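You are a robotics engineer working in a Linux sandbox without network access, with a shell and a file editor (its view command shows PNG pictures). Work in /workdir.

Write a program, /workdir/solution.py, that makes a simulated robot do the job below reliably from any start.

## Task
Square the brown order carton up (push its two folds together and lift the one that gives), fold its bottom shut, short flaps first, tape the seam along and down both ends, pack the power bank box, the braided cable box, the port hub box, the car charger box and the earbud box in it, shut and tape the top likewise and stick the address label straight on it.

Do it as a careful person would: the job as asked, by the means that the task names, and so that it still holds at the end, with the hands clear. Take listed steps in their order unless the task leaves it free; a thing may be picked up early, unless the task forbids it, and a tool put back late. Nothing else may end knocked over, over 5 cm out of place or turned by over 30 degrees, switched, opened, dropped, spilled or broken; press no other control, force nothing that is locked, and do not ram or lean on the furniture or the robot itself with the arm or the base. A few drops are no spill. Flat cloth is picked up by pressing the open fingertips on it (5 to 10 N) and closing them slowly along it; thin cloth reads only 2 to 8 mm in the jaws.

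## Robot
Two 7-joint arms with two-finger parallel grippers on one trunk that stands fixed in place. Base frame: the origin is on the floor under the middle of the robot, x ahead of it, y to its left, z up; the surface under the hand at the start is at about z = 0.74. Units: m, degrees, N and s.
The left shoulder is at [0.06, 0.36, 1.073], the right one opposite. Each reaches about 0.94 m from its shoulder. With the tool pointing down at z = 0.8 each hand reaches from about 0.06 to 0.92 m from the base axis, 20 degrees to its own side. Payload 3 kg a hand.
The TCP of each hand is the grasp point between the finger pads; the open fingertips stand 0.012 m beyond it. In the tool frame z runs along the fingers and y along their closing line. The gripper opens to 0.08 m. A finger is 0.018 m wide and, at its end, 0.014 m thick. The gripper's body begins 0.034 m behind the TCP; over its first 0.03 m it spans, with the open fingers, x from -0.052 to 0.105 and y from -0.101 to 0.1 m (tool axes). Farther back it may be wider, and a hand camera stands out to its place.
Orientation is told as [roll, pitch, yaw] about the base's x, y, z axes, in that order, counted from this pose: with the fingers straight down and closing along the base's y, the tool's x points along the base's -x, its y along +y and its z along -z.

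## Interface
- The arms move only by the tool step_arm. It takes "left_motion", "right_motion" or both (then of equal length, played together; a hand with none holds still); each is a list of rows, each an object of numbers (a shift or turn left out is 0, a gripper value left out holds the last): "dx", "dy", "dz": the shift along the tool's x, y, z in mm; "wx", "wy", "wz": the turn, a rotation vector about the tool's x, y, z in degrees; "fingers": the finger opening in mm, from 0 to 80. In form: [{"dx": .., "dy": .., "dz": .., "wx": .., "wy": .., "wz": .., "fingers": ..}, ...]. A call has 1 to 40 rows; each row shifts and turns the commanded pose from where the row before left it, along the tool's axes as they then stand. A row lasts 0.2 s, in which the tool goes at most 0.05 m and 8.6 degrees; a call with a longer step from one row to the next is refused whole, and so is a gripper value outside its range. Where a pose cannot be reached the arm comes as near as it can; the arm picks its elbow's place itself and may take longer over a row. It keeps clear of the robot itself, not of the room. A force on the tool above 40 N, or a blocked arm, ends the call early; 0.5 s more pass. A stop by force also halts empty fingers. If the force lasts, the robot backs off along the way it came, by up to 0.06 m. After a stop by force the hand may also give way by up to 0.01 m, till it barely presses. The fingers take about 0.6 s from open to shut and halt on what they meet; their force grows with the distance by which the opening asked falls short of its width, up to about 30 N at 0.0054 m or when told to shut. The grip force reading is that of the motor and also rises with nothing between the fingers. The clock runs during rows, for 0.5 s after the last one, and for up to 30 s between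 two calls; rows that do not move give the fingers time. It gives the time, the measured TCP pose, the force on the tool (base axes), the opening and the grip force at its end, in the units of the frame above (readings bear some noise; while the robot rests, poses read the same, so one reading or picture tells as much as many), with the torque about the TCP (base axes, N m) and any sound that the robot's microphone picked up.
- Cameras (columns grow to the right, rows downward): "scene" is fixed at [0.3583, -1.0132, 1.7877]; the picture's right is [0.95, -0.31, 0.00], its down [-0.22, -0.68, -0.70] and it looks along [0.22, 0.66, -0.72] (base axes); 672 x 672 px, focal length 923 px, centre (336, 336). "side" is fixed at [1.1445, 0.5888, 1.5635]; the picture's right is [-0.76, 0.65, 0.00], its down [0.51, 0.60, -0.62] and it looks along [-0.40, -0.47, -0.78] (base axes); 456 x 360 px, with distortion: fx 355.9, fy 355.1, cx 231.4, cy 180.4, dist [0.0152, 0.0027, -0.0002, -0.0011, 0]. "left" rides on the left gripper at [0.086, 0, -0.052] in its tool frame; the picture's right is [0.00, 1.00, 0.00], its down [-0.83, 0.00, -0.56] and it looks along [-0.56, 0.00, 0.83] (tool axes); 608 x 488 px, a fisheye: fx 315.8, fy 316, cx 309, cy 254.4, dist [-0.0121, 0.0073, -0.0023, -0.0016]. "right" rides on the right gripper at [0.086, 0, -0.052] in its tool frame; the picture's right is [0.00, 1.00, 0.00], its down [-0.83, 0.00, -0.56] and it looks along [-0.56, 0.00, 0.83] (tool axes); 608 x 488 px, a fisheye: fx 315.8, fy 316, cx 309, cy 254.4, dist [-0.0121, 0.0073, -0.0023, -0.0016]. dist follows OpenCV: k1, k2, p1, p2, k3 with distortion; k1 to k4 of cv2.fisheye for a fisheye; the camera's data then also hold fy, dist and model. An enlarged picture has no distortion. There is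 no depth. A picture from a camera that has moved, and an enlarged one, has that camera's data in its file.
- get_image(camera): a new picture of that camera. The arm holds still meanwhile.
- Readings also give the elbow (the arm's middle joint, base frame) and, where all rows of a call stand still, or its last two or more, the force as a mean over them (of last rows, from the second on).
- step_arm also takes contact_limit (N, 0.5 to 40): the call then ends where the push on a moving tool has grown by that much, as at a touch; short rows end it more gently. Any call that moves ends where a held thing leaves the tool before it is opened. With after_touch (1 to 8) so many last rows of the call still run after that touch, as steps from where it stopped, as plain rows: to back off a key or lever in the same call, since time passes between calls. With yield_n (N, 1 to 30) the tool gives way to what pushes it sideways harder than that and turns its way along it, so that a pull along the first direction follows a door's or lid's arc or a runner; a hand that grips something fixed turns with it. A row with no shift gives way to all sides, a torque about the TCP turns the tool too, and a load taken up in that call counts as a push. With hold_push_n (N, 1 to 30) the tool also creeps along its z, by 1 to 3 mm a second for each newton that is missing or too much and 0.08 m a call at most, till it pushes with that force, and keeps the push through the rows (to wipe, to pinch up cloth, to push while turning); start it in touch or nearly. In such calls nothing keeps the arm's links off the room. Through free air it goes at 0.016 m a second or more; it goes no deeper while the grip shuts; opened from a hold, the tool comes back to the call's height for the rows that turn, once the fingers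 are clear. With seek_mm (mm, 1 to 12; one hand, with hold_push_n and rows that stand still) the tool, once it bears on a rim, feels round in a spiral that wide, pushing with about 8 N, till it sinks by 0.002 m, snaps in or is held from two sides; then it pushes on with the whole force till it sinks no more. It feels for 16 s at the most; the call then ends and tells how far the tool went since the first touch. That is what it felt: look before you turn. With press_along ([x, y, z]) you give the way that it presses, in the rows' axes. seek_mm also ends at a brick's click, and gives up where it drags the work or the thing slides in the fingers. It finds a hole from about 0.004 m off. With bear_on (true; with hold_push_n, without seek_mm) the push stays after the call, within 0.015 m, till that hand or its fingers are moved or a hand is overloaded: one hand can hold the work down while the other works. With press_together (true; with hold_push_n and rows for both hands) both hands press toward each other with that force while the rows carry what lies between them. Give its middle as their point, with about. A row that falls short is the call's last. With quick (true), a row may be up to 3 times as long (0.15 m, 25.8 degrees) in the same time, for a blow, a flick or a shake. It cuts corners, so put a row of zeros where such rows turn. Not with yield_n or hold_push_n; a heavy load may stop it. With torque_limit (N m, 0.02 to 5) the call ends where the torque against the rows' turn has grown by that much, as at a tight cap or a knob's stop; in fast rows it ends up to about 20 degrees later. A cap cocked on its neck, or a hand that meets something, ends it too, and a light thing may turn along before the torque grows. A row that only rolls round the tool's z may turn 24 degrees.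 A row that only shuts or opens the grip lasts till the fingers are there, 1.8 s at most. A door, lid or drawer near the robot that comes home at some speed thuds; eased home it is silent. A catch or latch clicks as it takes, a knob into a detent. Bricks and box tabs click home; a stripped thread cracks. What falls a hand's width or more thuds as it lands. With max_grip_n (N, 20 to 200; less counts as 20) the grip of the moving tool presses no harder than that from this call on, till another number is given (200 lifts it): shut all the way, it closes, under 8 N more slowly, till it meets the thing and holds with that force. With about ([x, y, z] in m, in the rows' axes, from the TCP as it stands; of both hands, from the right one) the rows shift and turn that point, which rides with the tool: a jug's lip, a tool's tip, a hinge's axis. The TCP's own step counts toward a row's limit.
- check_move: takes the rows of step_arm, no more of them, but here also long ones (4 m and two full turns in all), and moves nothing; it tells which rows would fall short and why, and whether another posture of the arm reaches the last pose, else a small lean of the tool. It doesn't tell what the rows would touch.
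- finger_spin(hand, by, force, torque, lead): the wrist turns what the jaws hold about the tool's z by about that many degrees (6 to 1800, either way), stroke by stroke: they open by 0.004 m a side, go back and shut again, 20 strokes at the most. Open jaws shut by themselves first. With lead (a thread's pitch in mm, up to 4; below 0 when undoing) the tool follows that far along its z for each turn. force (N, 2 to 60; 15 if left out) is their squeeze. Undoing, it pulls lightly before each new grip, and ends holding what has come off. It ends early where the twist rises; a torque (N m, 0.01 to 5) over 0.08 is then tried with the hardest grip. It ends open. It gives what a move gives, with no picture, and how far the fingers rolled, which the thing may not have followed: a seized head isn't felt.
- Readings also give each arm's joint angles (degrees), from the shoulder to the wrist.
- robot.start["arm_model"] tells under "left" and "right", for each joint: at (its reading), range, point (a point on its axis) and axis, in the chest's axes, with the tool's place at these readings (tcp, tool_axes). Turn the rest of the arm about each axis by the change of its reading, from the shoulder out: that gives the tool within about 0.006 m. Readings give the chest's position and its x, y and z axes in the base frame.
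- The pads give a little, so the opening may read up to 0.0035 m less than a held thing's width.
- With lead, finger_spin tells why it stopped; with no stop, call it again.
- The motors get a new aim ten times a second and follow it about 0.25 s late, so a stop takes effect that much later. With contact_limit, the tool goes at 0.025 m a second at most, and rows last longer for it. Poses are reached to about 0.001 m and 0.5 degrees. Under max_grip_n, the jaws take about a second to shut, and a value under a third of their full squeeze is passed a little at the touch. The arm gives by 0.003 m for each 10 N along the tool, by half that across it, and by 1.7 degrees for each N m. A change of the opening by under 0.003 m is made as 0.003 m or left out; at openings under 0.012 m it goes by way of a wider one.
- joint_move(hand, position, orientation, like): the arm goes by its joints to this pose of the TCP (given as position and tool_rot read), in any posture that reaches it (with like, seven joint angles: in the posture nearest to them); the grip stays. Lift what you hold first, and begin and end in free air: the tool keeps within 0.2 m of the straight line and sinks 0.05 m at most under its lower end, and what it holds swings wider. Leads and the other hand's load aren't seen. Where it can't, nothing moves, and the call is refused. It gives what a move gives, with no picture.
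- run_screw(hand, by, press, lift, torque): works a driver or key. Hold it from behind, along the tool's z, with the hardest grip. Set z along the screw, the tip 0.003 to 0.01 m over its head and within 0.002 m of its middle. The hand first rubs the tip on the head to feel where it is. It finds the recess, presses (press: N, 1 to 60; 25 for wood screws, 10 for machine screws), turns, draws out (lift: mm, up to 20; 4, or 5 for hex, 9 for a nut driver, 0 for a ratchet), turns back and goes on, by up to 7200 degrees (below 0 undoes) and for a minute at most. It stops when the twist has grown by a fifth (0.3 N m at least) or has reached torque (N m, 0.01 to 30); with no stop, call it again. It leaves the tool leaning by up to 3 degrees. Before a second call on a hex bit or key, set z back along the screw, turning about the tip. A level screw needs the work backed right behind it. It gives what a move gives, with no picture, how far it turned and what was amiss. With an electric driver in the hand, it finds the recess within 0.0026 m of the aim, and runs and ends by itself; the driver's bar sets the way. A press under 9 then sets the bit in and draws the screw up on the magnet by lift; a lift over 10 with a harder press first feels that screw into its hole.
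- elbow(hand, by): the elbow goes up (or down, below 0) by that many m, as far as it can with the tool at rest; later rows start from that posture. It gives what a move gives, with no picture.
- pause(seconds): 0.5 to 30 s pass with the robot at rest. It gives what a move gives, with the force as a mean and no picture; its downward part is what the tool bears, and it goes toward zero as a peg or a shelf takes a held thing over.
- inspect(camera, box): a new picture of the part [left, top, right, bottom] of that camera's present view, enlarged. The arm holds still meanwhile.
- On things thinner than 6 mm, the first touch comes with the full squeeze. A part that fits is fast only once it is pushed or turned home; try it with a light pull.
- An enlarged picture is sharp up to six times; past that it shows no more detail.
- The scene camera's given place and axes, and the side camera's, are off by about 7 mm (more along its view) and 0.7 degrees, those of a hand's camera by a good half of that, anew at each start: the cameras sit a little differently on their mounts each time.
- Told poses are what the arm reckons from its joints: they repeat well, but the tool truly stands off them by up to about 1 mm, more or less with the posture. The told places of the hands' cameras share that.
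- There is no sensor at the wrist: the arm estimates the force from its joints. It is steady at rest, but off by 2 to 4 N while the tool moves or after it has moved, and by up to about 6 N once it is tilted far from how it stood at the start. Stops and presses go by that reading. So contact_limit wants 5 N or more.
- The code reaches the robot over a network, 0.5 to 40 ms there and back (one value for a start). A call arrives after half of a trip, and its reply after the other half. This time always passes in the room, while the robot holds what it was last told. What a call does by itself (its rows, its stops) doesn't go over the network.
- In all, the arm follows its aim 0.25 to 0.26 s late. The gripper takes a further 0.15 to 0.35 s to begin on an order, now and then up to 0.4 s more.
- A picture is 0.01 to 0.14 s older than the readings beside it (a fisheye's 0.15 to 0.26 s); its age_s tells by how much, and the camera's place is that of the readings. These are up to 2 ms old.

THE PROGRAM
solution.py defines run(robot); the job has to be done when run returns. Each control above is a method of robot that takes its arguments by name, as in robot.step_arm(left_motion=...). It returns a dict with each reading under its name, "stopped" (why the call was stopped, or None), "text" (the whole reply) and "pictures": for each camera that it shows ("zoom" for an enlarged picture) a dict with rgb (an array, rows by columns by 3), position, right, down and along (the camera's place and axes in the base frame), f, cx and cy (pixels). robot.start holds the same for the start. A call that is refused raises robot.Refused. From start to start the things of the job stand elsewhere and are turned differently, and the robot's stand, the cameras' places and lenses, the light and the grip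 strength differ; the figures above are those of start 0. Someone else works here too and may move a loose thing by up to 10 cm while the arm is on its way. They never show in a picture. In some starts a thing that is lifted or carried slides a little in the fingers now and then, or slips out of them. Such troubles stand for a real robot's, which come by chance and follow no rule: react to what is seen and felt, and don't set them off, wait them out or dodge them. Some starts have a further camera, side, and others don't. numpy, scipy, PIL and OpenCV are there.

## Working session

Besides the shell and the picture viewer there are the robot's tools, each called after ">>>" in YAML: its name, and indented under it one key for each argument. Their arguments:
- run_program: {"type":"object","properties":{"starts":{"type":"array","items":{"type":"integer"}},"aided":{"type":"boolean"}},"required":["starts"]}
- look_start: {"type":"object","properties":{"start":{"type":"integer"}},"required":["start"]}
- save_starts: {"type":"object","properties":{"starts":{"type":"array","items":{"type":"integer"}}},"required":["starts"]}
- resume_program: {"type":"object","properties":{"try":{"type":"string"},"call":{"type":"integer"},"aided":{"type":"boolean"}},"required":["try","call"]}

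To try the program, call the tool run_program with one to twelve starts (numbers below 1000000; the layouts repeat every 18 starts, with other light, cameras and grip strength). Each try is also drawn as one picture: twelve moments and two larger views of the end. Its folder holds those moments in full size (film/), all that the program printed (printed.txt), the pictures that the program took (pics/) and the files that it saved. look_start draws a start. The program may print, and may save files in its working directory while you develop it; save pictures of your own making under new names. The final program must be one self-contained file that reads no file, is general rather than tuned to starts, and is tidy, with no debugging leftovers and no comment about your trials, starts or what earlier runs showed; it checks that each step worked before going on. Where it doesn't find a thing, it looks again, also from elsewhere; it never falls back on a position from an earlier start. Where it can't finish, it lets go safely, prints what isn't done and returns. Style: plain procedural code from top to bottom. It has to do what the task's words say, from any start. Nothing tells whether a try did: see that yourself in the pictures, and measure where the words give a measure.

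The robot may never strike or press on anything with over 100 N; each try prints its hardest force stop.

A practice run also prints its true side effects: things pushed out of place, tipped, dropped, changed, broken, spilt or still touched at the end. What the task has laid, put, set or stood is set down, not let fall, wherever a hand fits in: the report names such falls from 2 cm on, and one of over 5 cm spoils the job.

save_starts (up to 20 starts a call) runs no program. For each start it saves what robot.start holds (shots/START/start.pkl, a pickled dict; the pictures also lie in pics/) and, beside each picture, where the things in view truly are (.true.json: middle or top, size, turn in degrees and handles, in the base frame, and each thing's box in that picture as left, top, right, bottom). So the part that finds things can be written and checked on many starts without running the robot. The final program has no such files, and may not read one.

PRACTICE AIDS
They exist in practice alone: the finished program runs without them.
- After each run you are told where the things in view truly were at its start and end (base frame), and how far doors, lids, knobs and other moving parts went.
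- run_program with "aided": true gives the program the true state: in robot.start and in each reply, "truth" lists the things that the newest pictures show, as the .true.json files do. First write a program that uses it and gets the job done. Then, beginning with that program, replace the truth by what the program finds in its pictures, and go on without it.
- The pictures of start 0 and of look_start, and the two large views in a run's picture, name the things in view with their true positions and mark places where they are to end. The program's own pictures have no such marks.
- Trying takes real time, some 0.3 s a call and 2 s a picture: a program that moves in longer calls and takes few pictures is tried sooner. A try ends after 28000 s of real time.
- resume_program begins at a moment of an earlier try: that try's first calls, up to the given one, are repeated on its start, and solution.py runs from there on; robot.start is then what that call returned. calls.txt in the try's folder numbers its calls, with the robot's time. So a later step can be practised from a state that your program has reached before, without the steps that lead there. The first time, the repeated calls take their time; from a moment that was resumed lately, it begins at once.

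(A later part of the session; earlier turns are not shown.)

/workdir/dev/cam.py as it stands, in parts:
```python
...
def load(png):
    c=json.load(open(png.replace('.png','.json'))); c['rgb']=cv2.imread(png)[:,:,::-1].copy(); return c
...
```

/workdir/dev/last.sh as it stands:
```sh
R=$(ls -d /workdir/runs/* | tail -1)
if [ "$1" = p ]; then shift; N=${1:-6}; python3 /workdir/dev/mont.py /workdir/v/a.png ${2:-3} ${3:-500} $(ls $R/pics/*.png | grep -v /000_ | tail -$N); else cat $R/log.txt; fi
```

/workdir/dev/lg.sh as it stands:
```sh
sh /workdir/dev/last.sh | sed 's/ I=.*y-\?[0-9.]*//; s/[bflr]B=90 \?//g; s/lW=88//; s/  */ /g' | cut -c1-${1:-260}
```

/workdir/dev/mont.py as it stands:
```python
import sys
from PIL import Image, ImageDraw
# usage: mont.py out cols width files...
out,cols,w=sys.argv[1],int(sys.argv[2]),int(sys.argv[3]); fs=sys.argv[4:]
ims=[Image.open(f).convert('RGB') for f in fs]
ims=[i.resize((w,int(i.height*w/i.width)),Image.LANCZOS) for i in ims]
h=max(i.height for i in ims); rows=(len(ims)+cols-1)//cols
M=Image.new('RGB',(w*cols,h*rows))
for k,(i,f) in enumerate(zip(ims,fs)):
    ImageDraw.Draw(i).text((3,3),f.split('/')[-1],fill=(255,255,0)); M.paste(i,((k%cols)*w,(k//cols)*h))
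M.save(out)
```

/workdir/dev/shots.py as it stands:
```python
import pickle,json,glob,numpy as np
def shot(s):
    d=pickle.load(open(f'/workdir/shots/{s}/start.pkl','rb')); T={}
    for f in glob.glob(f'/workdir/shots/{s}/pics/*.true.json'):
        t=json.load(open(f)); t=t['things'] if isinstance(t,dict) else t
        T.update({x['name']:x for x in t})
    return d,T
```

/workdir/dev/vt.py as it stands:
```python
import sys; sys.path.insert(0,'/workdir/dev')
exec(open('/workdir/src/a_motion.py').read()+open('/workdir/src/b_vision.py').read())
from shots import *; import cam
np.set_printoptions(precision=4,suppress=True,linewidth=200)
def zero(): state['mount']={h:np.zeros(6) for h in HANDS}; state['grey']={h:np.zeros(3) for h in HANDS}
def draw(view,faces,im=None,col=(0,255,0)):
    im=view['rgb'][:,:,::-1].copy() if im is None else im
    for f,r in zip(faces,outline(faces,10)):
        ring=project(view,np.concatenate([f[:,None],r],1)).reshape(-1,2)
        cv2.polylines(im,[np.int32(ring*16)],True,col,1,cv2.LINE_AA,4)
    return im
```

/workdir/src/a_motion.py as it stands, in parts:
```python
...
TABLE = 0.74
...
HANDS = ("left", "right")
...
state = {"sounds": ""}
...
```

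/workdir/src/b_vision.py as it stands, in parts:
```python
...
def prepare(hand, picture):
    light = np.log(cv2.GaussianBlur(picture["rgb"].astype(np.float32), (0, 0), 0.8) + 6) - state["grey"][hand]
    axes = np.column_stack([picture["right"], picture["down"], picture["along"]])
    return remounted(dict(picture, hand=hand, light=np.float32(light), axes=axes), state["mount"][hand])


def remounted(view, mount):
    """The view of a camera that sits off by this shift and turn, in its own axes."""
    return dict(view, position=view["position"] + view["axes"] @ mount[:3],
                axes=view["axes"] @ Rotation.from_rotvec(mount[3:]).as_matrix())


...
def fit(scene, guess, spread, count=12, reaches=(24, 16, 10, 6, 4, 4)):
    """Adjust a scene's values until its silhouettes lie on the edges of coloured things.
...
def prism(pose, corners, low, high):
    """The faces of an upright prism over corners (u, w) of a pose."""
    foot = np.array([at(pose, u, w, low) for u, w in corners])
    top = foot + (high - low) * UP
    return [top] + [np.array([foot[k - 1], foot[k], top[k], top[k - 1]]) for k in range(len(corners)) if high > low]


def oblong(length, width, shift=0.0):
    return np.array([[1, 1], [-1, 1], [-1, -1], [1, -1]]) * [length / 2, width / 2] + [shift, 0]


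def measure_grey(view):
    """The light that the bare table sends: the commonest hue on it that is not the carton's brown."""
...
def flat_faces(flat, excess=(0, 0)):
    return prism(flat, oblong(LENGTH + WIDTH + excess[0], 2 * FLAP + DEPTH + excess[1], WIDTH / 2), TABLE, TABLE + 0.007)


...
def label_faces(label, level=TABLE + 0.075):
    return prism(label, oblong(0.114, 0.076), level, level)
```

>>> run_program:
  starts: [0,3,6,10]
  aided: true

```text
start 0: the program ran to its end; ended at 39 s after 31 calls; force stops 0; side effects: none; picture: runs/082_start0/film.png
truly, at the start (base frame, m): brown order carton middle [0.676, 0.099, 0.742], turned -82.0 degrees; power bank box middle [0.847, 0.296, 0.758], turned -2.0 degrees; brown order carton inside top [0.632, 0.093, 0.833], turned -82.0 degrees; braided cable box middle [0.845, 0.41, 0.753], turned -23.0 degrees; port hub box middle [0.827, -0.249, 0.754], turned -11.0 degrees; car charger box middle [0.639, 0.381, 0.758], turned -18.0 degrees; earbud box middle [0.653, 0.289, 0.759], turned 13.0 degrees; address label middle [0.817, -0.425, 0.815], turned -60.0 degrees; brown order carton back wall middle [0.7, -0.08, 0.752], turned to 178.0 degrees (shut 90.0, open 0.0); brown order carton back bottom flap middle [0.605, -0.092, 0.752], turned to 0.0 degrees (shut 90.0, open 0.0); brown order carton right bottom flap middle [0.614, -0.132, 0.745], turned to -0.0 degrees (shut 90.0, open 0.0); brown order carton right wall middle [0.706, -0.12, 0.745], turned to 2.0 degrees (shut 90.0, open 0.0); brown order carton left bottom flap middle [0.579, 0.126, 0.749], turned to 0.0 degrees (shut 90.0, open 0.0); brown order carton right top flap middle [0.797, -0.107, 0.745], turned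 to -0.0 degrees (shut 90.0, open 0.0); brown order carton back top flap middle [0.796, -0.067, 0.752], turned to 0.0 degrees (shut 90.0, open 0.0); brown order carton front bottom flap middle [0.581, 0.086, 0.742], turned to 0.0 degrees (shut 90.0, open 0.0)
truly, at the end (base frame, m): power bank box middle [0.847, 0.296, 0.758], turned -2.0 degrees; brown order carton inside top [0.632, 0.093, 0.833], turned -82.0 degrees; braided cable box middle [0.845, 0.41, 0.753], turned -23.0 degrees; port hub box middle [0.827, -0.249, 0.754], turned -11.0 degrees; car charger box middle [0.639, 0.381, 0.758], turned -18.0 degrees; earbud box middle [0.653, 0.289, 0.759], turned 13.0 degrees; address label middle [0.817, -0.425, 0.815], turned -60.0 degrees; red tape gun middle [0.619, -0.4, 0.769], turned 93.0 degrees; label feeder middle [0.839, -0.413, 0.777], turned -60.0 degrees; brown order carton right wall middle [0.706, -0.12, 0.745], turned to 2.0 degrees (shut 90.0, open 0.0); brown order carton right bottom flap middle [0.614, -0.132, 0.745], turned to -0.0 degrees (shut 90.0, open 0.0); brown order carton right top flap middle [0.797, -0.107, 0.745], turned to -0.0 degrees (shut 90.0, open 0.0); brown order carton back wall middle [0.7, -0.08, 0.752], turned to 178.0 degrees (shut 90.0, open 0.0); brown order carton back bottom flap middle [0.605, -0.092, 0.752], turned to 0.0 degrees (shut 90.0, open 0.0); brown order carton back top flap middle [0.796, -0.067, 0.752], turned to 0.0 degrees (shut 90.0, open 0.0); brown order carton left wall middle [0.671, 0.138, 0.749], turned to 2.0 degrees (shut 90.0, open 0.0)
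truly, parts that move: brown order carton back wall turns from 90 (shut) to 0 (open) degrees: 178 at the start, 178 to 178 on the way, 178 at the end; brown order carton back bottom flap turns from 90 (shut) to 0 (open) degrees: 0 at the start, 0 to 0 on the way, 0 at the end; brown order carton right bottom flap turns from 90 (shut) to 0 (open) degrees: -0 at the start, -0 to -0 on the way, -0 at the end; brown order carton right wall turns from 90 (shut) to 0 (open) degrees: 2 at the start, 2 to 2 on the way, 2 at the end; brown order carton left bottom flap turns from 90 (shut) to 0 (open) degrees: 0 at the start, 0 to 0 on the way, 0 at the end; brown order carton right top flap turns from 90 (shut) to 0 (open) degrees: -0 at the start, -0 to -0 on the way, -0 at the end; brown order carton back top flap turns from 90 (shut) to 0 (open) degrees: 0 at the start, 0 to 0 on the way, 0 at the end; brown order carton front bottom flap turns from 90 (shut) to 0 (open) degrees: 0 at the start, 0 to 0 on the way, 0 at the end

start 3: the program ran to its end; ended at 39 s after 31 calls; force stops 0; side effects: none; picture: runs/082_start3/film.png
truly, at the start (base frame, m): brown order carton middle [0.696, 0.085, 0.742], turned -87.0 degrees; power bank box middle [0.819, 0.278, 0.758], turned -3.0 degrees; brown order carton inside top [0.651, 0.083, 0.833], turned -87.0 degrees; braided cable box middle [0.884, 0.401, 0.753], turned 11.0 degrees; port hub box middle [0.779, -0.251, 0.754], turned -1.0 degrees; car charger box middle [0.679, 0.394, 0.758], turned -25.0 degrees; earbud box middle [0.647, 0.268, 0.759], turned 9.0 degrees; address label middle [0.784, -0.434, 0.815], turned -105.0 degrees; brown order carton back bottom flap middle [0.609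, -0.099, 0.752], turned to 0.0 degrees (shut 90.0, open 0.0); brown order carton left bottom flap middle [0.602, 0.121, 0.749], turned to 0.0 degrees (shut 90.0, open 0.0); brown order carton back wall middle [0.705, -0.095, 0.752], turned to 178.0 degrees (shut 90.0, open 0.0); brown order carton left wall middle [0.694, 0.125, 0.749], turned to 2.0 degrees (shut 90.0, open 0.0); brown order carton front bottom flap middle [0.6, 0.08, 0.742], turned to 0.0 degrees (shut 90.0, open 0.0); red tape gun middle [0.635, -0.422, 0.769], turned 90.0 degrees; brown order carton left top flap middle [0.786, 0.13, 0.749], turned to 0.0 degrees (shut 90.0, open 0.0); brown order carton back top flap middle [0.801, -0.09, 0.752], turned to 0.0 degrees (shut 90.0, open 0.0)
truly, at the end (base frame, m): brown order carton middle [0.696, 0.085, 0.742], turned -87.0 degrees; power bank box middle [0.819, 0.278, 0.758], turned -3.0 degrees; brown order carton inside top [0.651, 0.083, 0.833], turned -87.0 degrees; braided cable box middle [0.884, 0.401, 0.753], turned 11.0 degrees; port hub box middle [0.779, -0.251, 0.754], turned -1.0 degrees; car charger box middle [0.679, 0.394, 0.758], turned -25.0 degrees; earbud box middle [0.647, 0.268, 0.759], turned 9.0 degrees; address label middle [0.784, -0.434, 0.815], turned -105.0 degrees; red tape gun middle [0.635, -0.422, 0.769], turned 90.0 degrees; label feeder middle [0.809, -0.441, 0.777], turned -105.0 degrees; brown order carton right wall middle [0.707, -0.135, 0.745], turned to 2.0 degrees (shut 90.0, open 0.0); brown order carton right bottom flap middle [0.614, -0.139, 0.745], turned to -0.0 degrees (shut 90.0, open 0.0); brown order carton right top flap middle [0.799, -0.13, 0.745], turned to -0.0 degrees (shut 90.0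, open 0.0); brown order carton back wall middle [0.705, -0.095, 0.752], turned to 178.0 degrees (shut 90.0, open 0.0); brown order carton back bottom flap middle [0.609, -0.099, 0.752], turned to 0.0 degrees (shut 90.0, open 0.0); brown order carton back top flap middle [0.801, -0.09, 0.752], turned to 0.0 degrees (shut 90.0, open 0.0)
truly, parts that move: brown order carton back bottom flap turns from 90 (shut) to 0 (open) degrees: 0 at the start, 0 to 0 on the way, 0 at the end; brown order carton left bottom flap turns from 90 (shut) to 0 (open) degrees: 0 at the start, 0 to 0 on the way, 0 at the end; brown order carton back wall turns from 90 (shut) to 0 (open) degrees: 178 at the start, 178 to 178 on the way, 178 at the end; brown order carton left wall turns from 90 (shut) to 0 (open) degrees: 2 at the start, 2 to 2 on the way, 2 at the end; brown order carton front bottom flap turns from 90 (shut) to 0 (open) degrees: 0 at the start, 0 to 0 on the way, 0 at the end; brown order carton left top flap turns from 90 (shut) to 0 (open) degrees: 0 at the start, 0 to 0 on the way, 0 at the end; brown order carton back top flap turns from 90 (shut) to 0 (open) degrees: 0 at the start, 0 to 0 on the way, 0 at the end; brown order carton right bottom flap turns from 90 (shut) to 0 (open) degrees: -0 at the start, -0 to -0 on the way, -0 at the end

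start 6: the program ran to its end; ended at 39 s after 31 calls; force stops 0; side effects: none; picture: runs/082_start6/film.png
truly, at the start (base frame, m): brown order carton middle [0.693, 0.073, 0.742], turned -85.0 degrees; power bank box middle [0.859, 0.284, 0.758], turned -10.0 degrees; brown order carton inside top [0.649, 0.07, 0.833], turned -85.0 degrees; braided cable box middle [0.838, 0.4, 0.753], turned 21.0 degrees; port hub box middle [0.92, -0.217, 0.754], turned 22.0 degrees; car charger box middle [0.667, 0.351, 0.758], turned -6.0 degrees; earbud box middle [0.637, 0.266, 0.759], turned 8.0 degrees; address label middle [0.799, -0.39, 0.815], turned -97.0 degrees; brown order carton back bottom flap middle [0.611, -0.113, 0.752], turned to 0.0 degrees (shut 90.0, open 0.0); brown order carton right bottom flap middle [0.618, -0.153, 0.745], turned to -0.0 degrees (shut 90.0, open 0.0); brown order carton back wall middle [0.707, -0.106, 0.752], turned to 178.0 degrees (shut 90.0, open 0.0); brown order carton right wall middle [0.711, -0.146, 0.745], turned to 2.0 degrees (shut 90.0, open 0.0); brown order carton left bottom flap middle [0.598, 0.106, 0.749], turned to 0.0 degrees (shut 90.0, open 0.0); brown order carton back top flap middle [0.803, -0.098, 0.752], turned to 0.0 degrees (shut 90.0, open 0.0); brown order carton right top flap middle [0.803, -0.138, 0.745], turned to -0.0 degrees (shut 90.0, open 0.0); brown order carton left wall middle [0.69, 0.113, 0.749], turned to 2.0 degrees (shut 90.0, open 0.0)
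truly, at the end (base frame, m): brown order carton middle [0.693, 0.073, 0.742], turned -85.0 degrees; power bank box middle [0.859, 0.284, 0.758], turned -10.0 degrees; brown order carton inside top [0.649, 0.07, 0.833], turned -85.0 degrees; braided cable box middle [0.838, 0.4, 0.753], turned 21.0 degrees; port hub box middle [0.92, -0.217, 0.754], turned 22.0 degrees; car charger box middle [0.667, 0.351, 0.758], turned -6.0 degrees; earbud box middle [0.637, 0.266, 0.759], turned 8.0 degrees; address label middle [0.799, -0.39, 0.815], turned -97.0 degrees; red tape gun middle [0.626, -0.417, 0.769], turned 93.0 degrees; label feeder middle [0.825, -0.394, 0.777], turned -97.0 degrees; brown order carton right wall middle [0.711, -0.146, 0.745], turned to 2.0 degrees (shut 90.0, open 0.0); brown order carton right bottom flap middle [0.618, -0.153, 0.745], turned to -0.0 degrees (shut 90.0, open 0.0); brown order carton right top flap middle [0.803, -0.138, 0.745], turned to -0.0 degrees (shut 90.0, open 0.0); brown order carton back wall middle [0.707, -0.106, 0.752], turned to 178.0 degrees (shut 90.0, open 0.0); brown order carton back bottom flap middle [0.611, -0.113, 0.752], turned to 0.0 degrees (shut 90.0, open 0.0); brown order carton back top flap middle [0.803, -0.098, 0.752], turned to 0.0 degrees (shut 90.0, open 0.0)
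truly, parts that move: brown order carton back bottom flap turns from 90 (shut) to 0 (open) degrees: 0 at the start, 0 to 0 on the way, 0 at the end; brown order carton right bottom flap turns from 90 (shut) to 0 (open) degrees: -0 at the start, -0 to -0 on the way, -0 at the end; brown order carton back wall turns from 90 (shut) to 0 (open) degrees: 178 at the start, 178 to 178 on the way, 178 at the end; brown order carton right wall turns from 90 (shut) to 0 (open) degrees: 2 at the start, 2 to 2 on the way, 2 at the end; brown order carton left bottom flap turns from 90 (shut) to 0 (open) degrees: 0 at the start, 0 to 0 on the way, 0 at the end; brown order carton back top flap turns from 90 (shut) to 0 (open) degrees: 0 at the start, 0 to 0 on the way, 0 at the end; brown order carton right top flap turns from 90 (shut) to 0 (open) degrees: -0 at the start, -0 to -0 on the way, -0 at the end; brown order carton left wall turns from 90 (shut) to 0 (open) degrees: 2 at the start, 2 to 2 on the way, 2 at the end

start 10: the program ran to its end; ended at 38 s after 31 calls; force stops 0; side effects: none; picture: runs/082_start10/film.png
truly, at the start (base frame, m): brown order carton middle [0.692, 0.07, 0.742], turned -98.0 degrees; power bank box middle [0.83, 0.278, 0.758], turned 3.0 degrees; brown order carton inside top [0.648, 0.075, 0.833], turned -98.0 degrees; braided cable box middle [0.865, 0.368, 0.753], turned 5.0 degrees; port hub box middle [0.883, -0.16, 0.754], turned -7.0 degrees; car charger box middle [0.693, 0.39, 0.758], turned 9.0 degrees; earbud box middle [0.686, 0.273, 0.759], turned -19.0 degrees; address label middle [0.797, -0.447, 0.815], turned -111.0 degrees; brown order carton right bottom flap middle [0.571, -0.136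, 0.745], turned to -0.0 degrees (shut 90.0, open 0.0); brown order carton back bottom flap middle [0.573, -0.096, 0.752], turned to 0.0 degrees (shut 90.0, open 0.0); brown order carton right wall middle [0.663, -0.149, 0.745], turned to 2.0 degrees (shut 90.0, open 0.0); brown order carton back wall middle [0.668, -0.109, 0.752], turned to 178.0 degrees (shut 90.0, open 0.0); brown order carton left bottom flap middle [0.606, 0.122, 0.749], turned to 0.0 degrees (shut 90.0, open 0.0); brown order carton front bottom flap middle [0.597, 0.082, 0.742], turned to 0.0 degrees (shut 90.0, open 0.0); brown order carton right top flap middle [0.755, -0.161, 0.745], turned to -0.0 degrees (shut 90.0, open 0.0); brown order carton left wall middle [0.698, 0.109, 0.749], turned to 2.0 degrees (shut 90.0, open 0.0)
truly, at the end (base frame, m): brown order carton middle [0.692, 0.07, 0.742], turned -98.0 degrees; power bank box middle [0.83, 0.278, 0.758], turned 3.0 degrees; brown order carton inside top [0.648, 0.075, 0.833], turned -98.0 degrees; braided cable box middle [0.865, 0.368, 0.753], turned 5.0 degrees; port hub box middle [0.883, -0.16, 0.754], turned -7.0 degrees; car charger box middle [0.693, 0.39, 0.758], turned 9.0 degrees; earbud box middle [0.686, 0.273, 0.759], turned -19.0 degrees; address label middle [0.797, -0.447, 0.815], turned -111.0 degrees; red tape gun middle [0.665, -0.444, 0.769], turned 89.0 degrees; label feeder middle [0.821, -0.457, 0.777], turned -111.0 degrees; brown order carton right top flap middle [0.755, -0.161, 0.745], turned to -0.0 degrees (shut 90.0, open 0.0); brown order carton right wall middle [0.663, -0.149, 0.745], turned to 2.0 degrees (shut 90.0, open 0.0); brown order carton back top flap middle [0.764, -0.122, 0.752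], turned to 0.0 degrees (shut 90.0, open 0.0); brown order carton back wall middle [0.668, -0.109, 0.752], turned to 178.0 degrees (shut 90.0, open 0.0); brown order carton right bottom flap middle [0.571, -0.136, 0.745], turned to -0.0 degrees (shut 90.0, open 0.0); brown order carton back bottom flap middle [0.573, -0.096, 0.752], turned to 0.0 degrees (shut 90.0, open 0.0)
truly, parts that move: brown order carton right bottom flap turns from 90 (shut) to 0 (open) degrees: -0 at the start, -0 to -0 on the way, -0 at the end; brown order carton back bottom flap turns from 90 (shut) to 0 (open) degrees: 0 at the start, 0 to 0 on the way, 0 at the end; brown order carton right wall turns from 90 (shut) to 0 (open) degrees: 2 at the start, 2 to 2 on the way, 2 at the end; brown order carton back wall turns from 90 (shut) to 0 (open) degrees: 178 at the start, 178 to 178 on the way, 178 at the end; brown order carton left bottom flap turns from 90 (shut) to 0 (open) degrees: 0 at the start, 0 to 0 on the way, 0 at the end; brown order carton front bottom flap turns from 90 (shut) to 0 (open) degrees: 0 at the start, 0 to 0 on the way, 0 at the end; brown order carton right top flap turns from 90 (shut) to 0 (open) degrees: -0 at the start, -0 to -0 on the way, -0 at the end; brown order carton left wall turns from 90 (shut) to 0 (open) degrees: 2 at the start, 2 to 2 on the way, 2 at the end
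```

```bash
cd /workdir; sh dev/lg.sh 230; R=$(ls -d runs/* | tail -1); ls $R/pics | tr '\n' ' '; python3 dev/mont.py v/a.png 4 450 $(ls $R/pics/*.png | grep -v '000_\|scene')
```

```text
#1 main:1000 t3 L(-1,0,-1)w80 [0.62 0.281 1.16 ] q[7, 0, -3, 106, 15, 73, -74] R(1,0,-1)w80 [ 0.619 -0.28 1.16 ] q[5, 0, -2, 106, 15, 73, -74] 
#2 look:219 t4 lW=2
#5 main:1003 t6 L(1,2,-1)w80 [0.6 0.143 1.04 ] q[17, 7, 4, 113, -1, 59, 22] R(-0,-0,-1)w80 [ 0.601 -0.176 1.04 ] q[13, 5, 5, 116, 0, 58, 19] lW=2
#6 look:219 t7 lW=2
#9 main:1003 t10 L(-0,1,0)w80 [0.701 0.143 1.04 ] q[8, 24, 12, 90, -5, 66, -68] R(-0,-1,-0)w80 [ 0.701 -0.177 1.039] q[5, 22, 12, 92, -5, 65, -71] lW=2
#10 look:219 t12 lW=2
#13 main:1003 t14 L(-1,0,0)w80 [0.781 0.143 1.04 ] q[3, 43, 22, 60, -15, 78, -145] R(-1,-1,-0)w80 [ 0.781 -0.177 1.04 ] q[0, 41, 22, 65, -14, 76, -148] lW=2
#14 look:219 t15 lW=2
#17 main:1004 t18 L(-1,1,0)w80 [0.62 0.28 1.16] q[-10, 0, 14, 106, 15, 73, -74] R(0,-0,-1)w80 [ 0.62 -0.28 1.16] q[-10, 0, 14, 106, 15, 73, -74] lW=2
#18 main:1007 t22 L(-1,2,0)w80 [0.62 0.279 1.16 ] q[110, -62, -72, 103, -47, 88, -31] lW=2
#19 main:1007 t24 R(0,-0,-1)w80 [ 0.62 -0.28 1.16] q[-10, 0, 14, 106, 15, 73, -74] lW=2
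#20 main:1009 t26 R(0,-0,1)w80 [ 0.66 -0.441 0.951] q[-15, 17, 7, 113, -2, 49, -95] 
#21 look:219 t27 
{'name': 'red tape gun', 'centre': [0.626, -0.417, 0.769], 'size': [0.307, 0.125, 0.058], 'yaw': 93.0, 'tilt': 0, 'foot_top_z': [0.74, 0.798], 'handles': [[0.649, -0.509, 0.769]]}
#23 main:1010 t30 R(-0,1,0)w80 [ 0.66 -0.4 0.95] q[-1, 17, -2, 114, 0, 48, -4] 
#24 look:219 t31 
{'name': 'red tape gun', 'centre': [0.626, -0.417, 0.769], 'size': [0.307, 0.125, 0.058], 'yaw': 93.0, 'tilt': 0, 'foot_top_z': [0.74, 0.798], 'handles': [[0.649, -0.509, 0.769]]}
#26 main:1011 t34 R(0,-0,1)w80 [ 0.7 -0.441 0.97 ] q[-18, 16, 11, 120, -1, 24, -97] 
#27 look:219 t35 
{'name': 'red tape gun', 'centre': [0.626, -0.417, 0.769], 'size': [0.307, 0.125, 0.058], 'yaw': 93.0, 'tilt': 0, 'foot_top_z': [0.74, 0.798], 'handles': [[0.649, -0.509, 0.769]]} {'name': 'address label', 'centre': [0.799, -0.39,
#29 main:1012 t38 R(1,-0,1)w80 [ 0.7 -0.4 0.97] q[-26, 23, 25, 103, -12, 55, -175] 
#30 look:219 t39 
{'name': 'red tape gun', 'centre': [0.626, -0.417, 0.769], 'size': [0.307, 0.125, 0.058], 'yaw': 93.0, 'tilt': 0, 'foot_top_z': [0.74, 0.798], 'handles': [[0.649, -0.509, 0.769]]} {'name': 'address label', 'centre': [0.799, -0.39,
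000_left.json 000_left.png 000_right.json 000_right.png 000_scene.json 000_scene.png 000_side.json 000_side.png 003_left.json 003_left.png 004_right.json 004_right.png 008_left.json 008_left.png 009_right.json 009_right.png 013_left.json 013_left.png 014_right.json 014_right.png 017_left.json 017_left.png 018_right.json 018_right.png 026_right.json 026_right.png 030_right.json 030_right.png 033_right.json 033_right.png 037_right.json 037_right.png 
```

View /workdir/v/a.png

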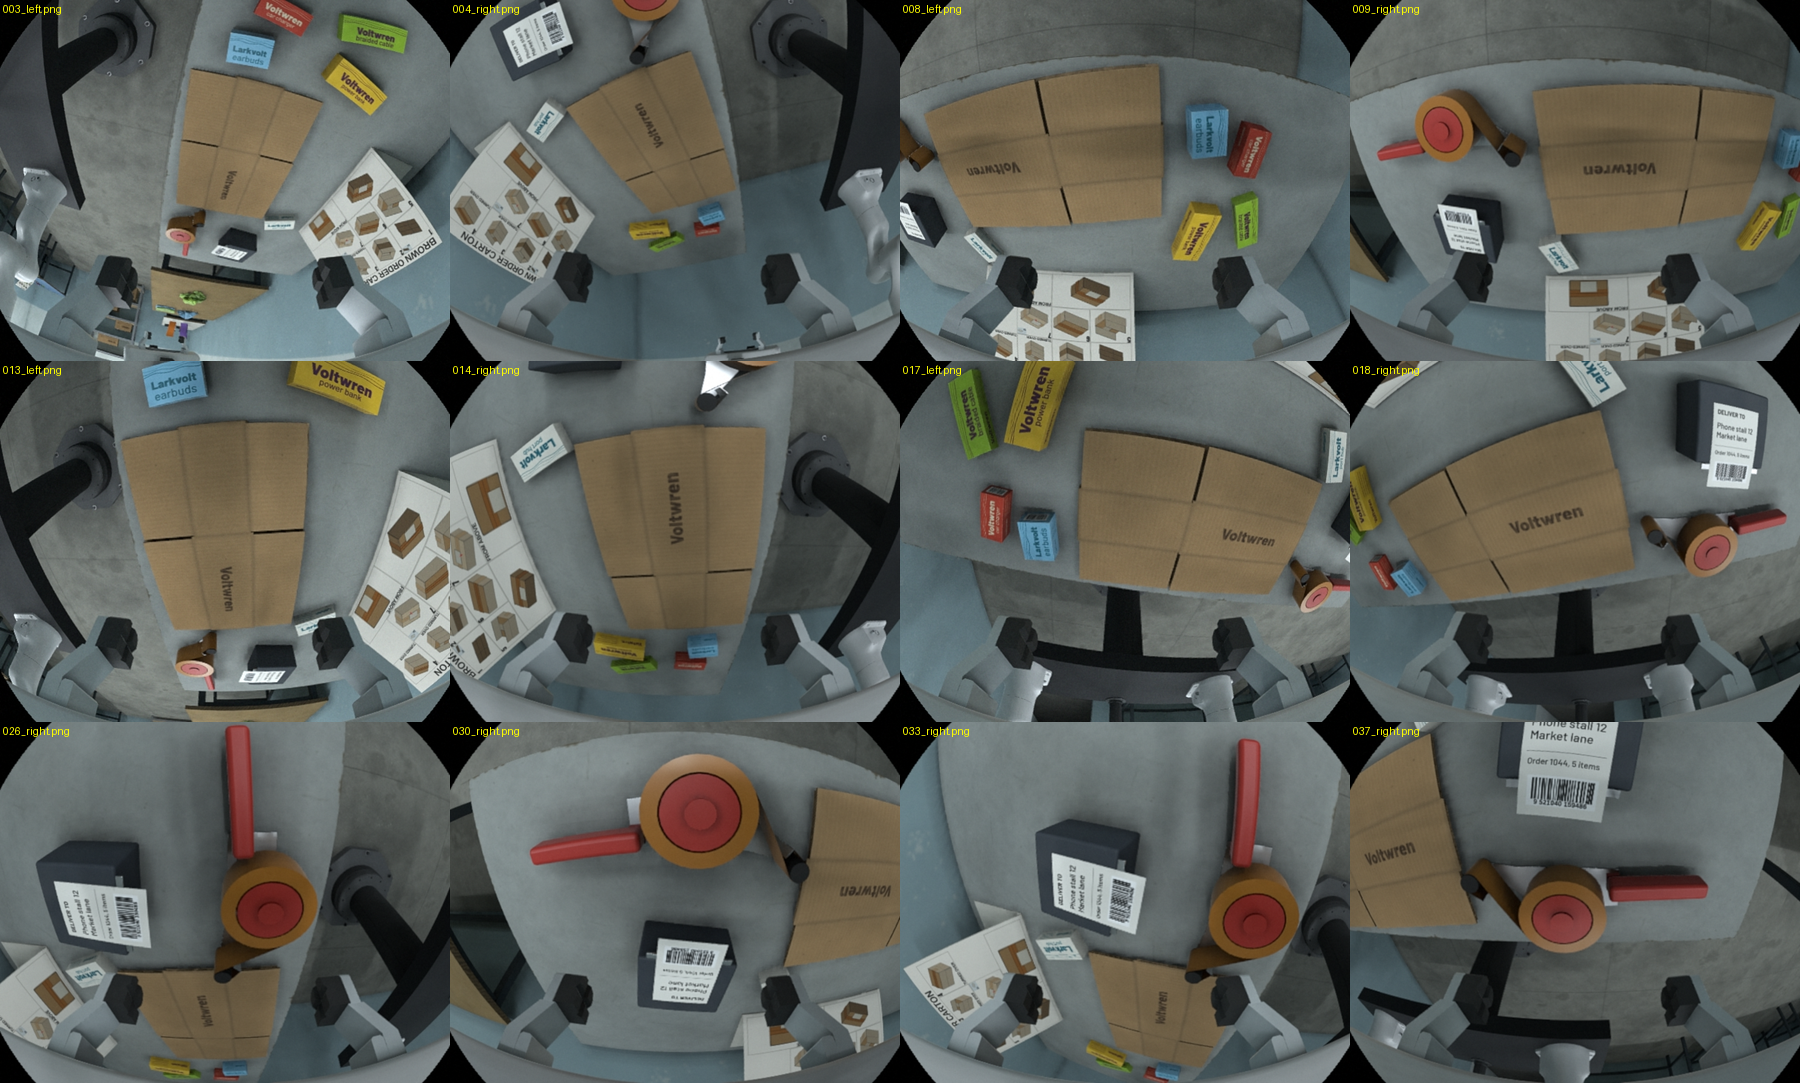

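```bash
cd /workdir && cat >> dev/vt.py <<'E'
import glob
def views_of(run,pat='*'):
    o=[]
    for f in sorted(glob.glob(f'/workdir/runs/{run}/pics/{pat}.png')):
        h=f[:-4].split('_')[-1]
        if h in HANDS and '/000_' not in f:
            c=cam.load(f); c={k:(np.array(v) if isinstance(v,list) else v) for k,v in c.items()}; c['file']=f; o.append((h,c))
    return o
def truth_of(s):
    T={}
    for k in(s%18,s%18+18,s%18+36):
        if k<38: T.update(shot(k)[1])
    return T
SZ={'power bank box':'yellow','braided cable box':'green','car charger box':'red','earbud box':'blue'}
def tpose(t): return np.array([*t['centre'][:2],t['yaw']])
E
cat > dev/vt4.py <<'E'
exec(open('/workdir/dev/vt.py').read())
np.set_printoptions(precision=2); import pickle
out={}
for s in(0,3,6,10):
    T=truth_of(s); raw=views_of(f'082_start{s}'); zero()
    for h,c in raw[:2]: state['grey'][h]=measure_grey(prepare(h,c))
    V=[prepare(h,c) for h,c in raw]
    def scene(x):
        S=[]; C=flat_faces(tpose(T['brown order carton'])+x[12:15],x[15:17])
        B={c:prism(tpose(T[n]),oblong(*T[n]['size'][:2]),TABLE,TABLE+T[n]['size'][2]) for n,c in SZ.items()}
        Lb=label_faces(tpose(T['address label'])+[0,0,90])
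        for v in V:
            t=remounted(v,x[:6] if v['hand']=='left' else x[6:12]); S.append((t,'brown',C))
            if v['hand']=='left': S+=[(t,c,f) for c,f in B.items()]
            else: S.append((t,'white',Lb))
        return S
    x,sh=fit(scene,np.zeros(17),[.01,.01,.02,.02,.02,.02]*2+[.004,.004,1,.01,.01],count=8,reaches=(16,8,4,3))
    print(s,round(sh,2),x[:3]*1000,np.degrees(x[3:6]),x[6:9]*1000,np.degrees(x[9:12]),x[12:]*[1000,1000,1,1000,1000]); out[s]=(x,dict(state['grey']))
pickle.dump(out,open('/workdir/dev/mounts.pkl','wb'))
E
time python3 dev/vt4.py
```

```text
0 0.87 [  0.48   7.29 -10.11] [-0.02  0.18 -0.11] [-1.36  5.16  9.93] [ 0.09 -0.28 -0.07] [ 0.46 -0.36 -0.29 -6.38  6.38]
3 0.83 [-2.49  0.13 -7.86] [ 0.61 -0.05 -0.42] [-1.02 -1.01 -4.86] [ 0.61  0.79 -0.19] [-1.17 -1.03 -0.03 -5.59  5.4 ]
6 0.87 [0.06 2.63 9.06] [0.1  0.49 0.24] [0.55 3.85 6.68] [ 0.73 -0.14 -0.35] [ 0.11 -0.52 -0.3  -4.4   4.41]
10 0.85 [ 0.42  1.36 -0.78] [ 0.09 -0.41 -0.3 ] [-0.64  2.38  6.2 ] [-0.1   0.71 -0.49] [-0.93 -1.76  0.53 -3.85  5.5 ]
real	0m14.977s
user	0m19.372s
sys	0m0.272s
```

```bash
cd /workdir && ls -la . src dev && cat src/a_motion.py
```

```text
.:
total 88
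drwxr-xr-x  9 agent agent  4096 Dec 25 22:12 .
drwxr-xr-x 22 root  root   4096 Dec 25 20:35 ..
drwxr-xr-x  3 agent agent  4096 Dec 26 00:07 dev
drwxr-xr-x  2 agent agent  4096 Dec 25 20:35 pics
drwxr-xr-x 87 agent agent  4096 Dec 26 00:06 runs
drwxr-xr-x 40 agent agent  4096 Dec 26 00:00 shots
-rw-r--r--  1 agent agent 48553 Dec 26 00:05 solution.py
drwxr-xr-x  2 agent agent  4096 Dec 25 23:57 src
drwxr-xr-x  3 agent agent  4096 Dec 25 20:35 start0
drwxr-xr-x  2 agent agent  4096 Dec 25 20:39 v

dev:
total 104
drwxr-xr-x 3 agent agent 4096 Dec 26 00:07 .
drwxr-xr-x 9 agent agent 4096 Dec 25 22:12 ..
drwxr-xr-x 2 agent agent 4096 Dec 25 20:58 __pycache__
-rw-r--r-- 1 agent agent 1700 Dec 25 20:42 cam.py
-rw-r--r-- 1 agent agent  581 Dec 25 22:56 chk.py
-rw-r--r-- 1 agent agent 1364 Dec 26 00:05 e1.py
-rw-r--r-- 1 agent agent 1962 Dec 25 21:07 e_open.py
-rw-r--r-- 1 agent agent 2017 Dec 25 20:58 kin.py
-rw-r--r-- 1 agent agent  213 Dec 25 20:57 last.sh
-rw-r--r-- 1 agent agent  115 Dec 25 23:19 lg.sh
-rw-r--r-- 1 agent agent 8691 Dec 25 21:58 lib0.py
-rw-r--r-- 1 agent agent  209 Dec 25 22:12 mk.sh
-rw-r--r-- 1 agent agent  527 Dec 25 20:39 mont.py
-rw-r--r-- 1 agent agent 1215 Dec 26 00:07 mounts.pkl
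-rw-r--r-- 1 agent agent 1315 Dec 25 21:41 reach.py
-rw-r--r-- 1 agent agent  312 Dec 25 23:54 shots.py
-rw-r--r-- 1 agent agent  934 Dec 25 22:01 swv.py
-rw-r--r-- 1 agent agent 5866 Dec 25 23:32 tail.py
-rw-r--r-- 1 agent agent 1244 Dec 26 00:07 vt.py
-rw-r--r-- 1 agent agent 1697 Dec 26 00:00 vt1.py
-rw-r--r-- 1 agent agent 2073 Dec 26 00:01 vt2.py
-rw-r--r-- 1 agent agent  959 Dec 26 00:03 vt3.py
-rw-r--r-- 1 agent agent 1093 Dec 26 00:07 vt4.py

src:
total 52
drwxr-xr-x 2 agent agent  4096 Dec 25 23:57 .
drwxr-xr-x 9 agent agent  4096 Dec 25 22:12 ..
-rw-r--r-- 1 agent agent  7568 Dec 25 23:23 a_motion.py
-rw-r--r-- 1 agent agent 11951 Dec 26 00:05 b_vision.py
-rw-r--r-- 1 agent agent 15390 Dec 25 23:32 c_carton.py
-rw-r--r-- 1 agent agent  6414 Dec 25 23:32 d_pack.py
"""Make up the order carton, pack it, tape it and label it."""
import cv2
import numpy as np
from scipy.optimize import least_squares
from scipy.spatial.transform import Rotation

# Lengths are in metres and angles in degrees. A flat pose is (x, y, heading). It spans a frame
# with u along the heading, w to the left of u and z up from the floor.
TABLE = 0.74
LENGTH, WIDTH, DEPTH, FLAP, BOARD = 0.26, 0.18, 0.10, 0.088, 0.0037
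RIM_ON_FLAPS = TABLE + FLAP + DEPTH + 0.003
RIM_ON_BOTTOM = TABLE + DEPTH + 0.004
WORK = np.array([0.672, -0.045, -30.0])  # both arms reach all round a carton that stands like this
PACK = np.array([0.655, 0.03, 0.0])  # standing like this it leaves room to pick the boxes up
BASE = np.zeros(3)
HANDS = ("left", "right")
UP = np.array([0.0, 0.0, 1.0])
TOOL_DOWN = np.diag([-1.0, 1.0, -1.0])
TIP = 0.012  # the fingertips stand this far beyond the TCP

state = {"sounds": ""}


class Failed(Exception):
    """A step could not be done."""


# ---------------------------------------------------------------- geometry

def unit(v):
    v = np.asarray(v, float)
    return v / np.linalg.norm(v)


def cos(angle):
    return np.cos(np.radians(angle))


def sin(angle):
    return np.sin(np.radians(angle))


def wrap(angle, period=360.0):
    return (angle + period / 2) % period - period / 2


def turn(axis, angle):
    return Rotation.from_rotvec(unit(axis) * np.radians(angle)).as_matrix()


def way(pose, u, w, z=0.0):
    """A direction of the pose's frame in base axes."""
    c, s = cos(pose[2]), sin(pose[2])
    return np.array([u * c - w * s, u * s + w * c, z])


def at(pose, u, w, z):
    """A point of the pose's frame in the base frame."""
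    return np.array([pose[0], pose[1], 0.0]) + way(pose, u, w, z)


def local(pose, point):
    """A point of the base frame in the pose's frame."""
    return way((0, 0, -pose[2]), point[0] - pose[0], point[1] - pose[1], point[2])


def shifted(pose, u, w, angle=0.0):
    return np.array([*at(pose, u, w, 0)[:2], pose[2] + angle])


def down(pose, camera, lean=(0, 0)):
    """Tool axes: fingers down, the camera toward (u, w), the wrist leaning toward (u, w)."""
    x = unit(way(pose, *camera))
    axes = np.column_stack([x, np.cross(-UP, x), -UP])
    angle = np.hypot(*lean)
    return turn(np.cross(UP, way(pose, *lean)), angle) @ axes if angle else axes


# ---------------------------------------------------------------- the arms

def call(name, **arguments):
    reply = getattr(state["robot"], name)(**arguments)
    if "left_position" in reply:
        state["reading"] = reply
        state["sounds"] += "".join(line for line in reply["text"].splitlines() if line.startswith("heard"))
    return reply


def heard(sound):
    """Tell whether this sound has come since the last time of asking."""
    sounds, state["sounds"] = state["sounds"], ""
    return sound in sounds


def tool(hand):
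    """The measured position and axes of a hand."""
    reading = state["reading"]
    axes = Rotation.from_euler("xyz", reading[hand + "_tool_rot"], degrees=True).as_matrix()
    return np.array(reading[hand + "_position"], float), axes @ TOOL_DOWN


def force(hand):
    return np.array(state["reading"][hand + "_ft_force"], float)


def opening(hand):
    return state["reading"][hand + "_width"]


def in_reach(hand, position, axes):
    wrist = position - 0.21 * axes[:, 2] - [0.06, 0.36 if hand == "left" else -0.36, 1.073]
    along = wrist @ axes[:, 2]
    return np.hypot(along, np.linalg.norm(wrist - along * axes[:, 2]) - 0.088) < 0.705


def plan(targets, step, angle):
    """Rows that lead the hands together through lists of (position, axes[, fingers])."""
    now = {hand: state["aim"][hand] for hand in targets}
    rows = {hand: [] for hand in targets}
    for points in zip(*targets.values()):
        legs, count = {}, 1
        for hand, point in zip(targets, points):
            position, axes = now[hand]
            shift = np.zeros(3) if point[0] is None else point[0] - position
            spin = np.zeros(3) if point[1] is None else Rotation.from_matrix(axes.T @ point[1]).as_rotvec()
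            legs[hand] = shift, spin, point[2] if len(point) > 2 else None
            count = max(count, np.linalg.norm(shift) / step, np.degrees(np.linalg.norm(spin)) / angle)
        count = int(np.ceil(count - 1e-6))
        for hand, (shift, spin, fingers) in legs.items():
            position, axes = now[hand]
            for _ in range(count):
                values = [*(axes.T @ shift * 1000 / count), *(np.degrees(spin) / count)]
                row = dict(zip(("dx", "dy", "dz", "wx", "wy", "wz"), map(float, values)))
                if fingers is not None:
                    row["fingers"] = float(fingers)
                rows[hand].append(row)
                axes = axes @ Rotation.from_rotvec(spin / count).as_matrix()
            now[hand] = position + shift, axes
    return rows, now


def move(left=None, right=None, step=0.04, angle=8.0, touch=None):
    """Move the hands; with touch (N), end at a contact and tell whether there was one."""
    targets = {hand: points if isinstance(points, list) else [points]
               for hand, points in zip(HANDS, (left, right)) if points is not None}
    rows, end = plan(targets, step, angle)
    options = {"contact_limit": touch} if touch else {}
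    for first in range(0, len(next(iter(rows.values()))), 40):
        reply = call("step_arm", **{hand + "_motion": rows[hand][first:first + 40] for hand in rows}, **options)
        short = "out of reach" in reply["text"] or "would meet" in reply["text"]
        if reply["stopped"] or short:
            state["aim"].update({hand: tool(hand) for hand in rows})
            if touch and not short:
                return True
            raise Failed("a move fell short (%s)" % (reply["stopped"] or "out of reach"))
    state["aim"].update(end)
    return False


def move_both(pairs, **options):
    """Move both hands through a list of (left target, right target)."""
    return move([pair[0] for pair in pairs], [pair[1] for pair in pairs], **options)


def move_one(hand, points, **options):
    return move(**{hand: points}, **options)


def settle(*hands):
    """Count further moves from where these hands truly are; for use in free air."""
    state["aim"].update({hand: tool(hand) for hand in hands or HANDS})


def press(hand, direction, newtons, limit):
    """From free air, creep along direction until the hand pushes this hard; tell how far off the touch was."""
    settle(hand)
    free, gone, pushing = force(hand), 0.0, 0.0
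    while pushing < newtons:
        if gone > limit:
            raise Failed("the %s hand met nothing where it should press" % hand)
        step = np.clip((newtons - pushing) / 2500, 0.002 if pushing < 1.5 else 0.001, 0.003)
        move_one(hand, (state["aim"][hand][0] + step * direction, None))
        gone, pushing = gone + step, (free - force(hand)) @ direction
    return gone - pushing / 1800


def fingers(**openings):
    call("step_arm", **{hand + "_motion": [{"fingers": float(mm)}] for hand, mm in openings.items()})


def raised(hand, by, *jaws):
    """The target that lies this much above the hand's present aim."""
    return (state["aim"][hand][0] + by * UP, None, *jaws)


def above(target, by, *jaws):
    return (target[0] + by * UP, target[1], *(jaws or target[2:]))



def home(hand):
    """A hand's place of rest, from which its wrist can turn far either way."""
    side = 1 if hand == "left" else -1
    return np.array([0.62, 0.34 * side, 1.05]), down(BASE, (-0.3, side))
```

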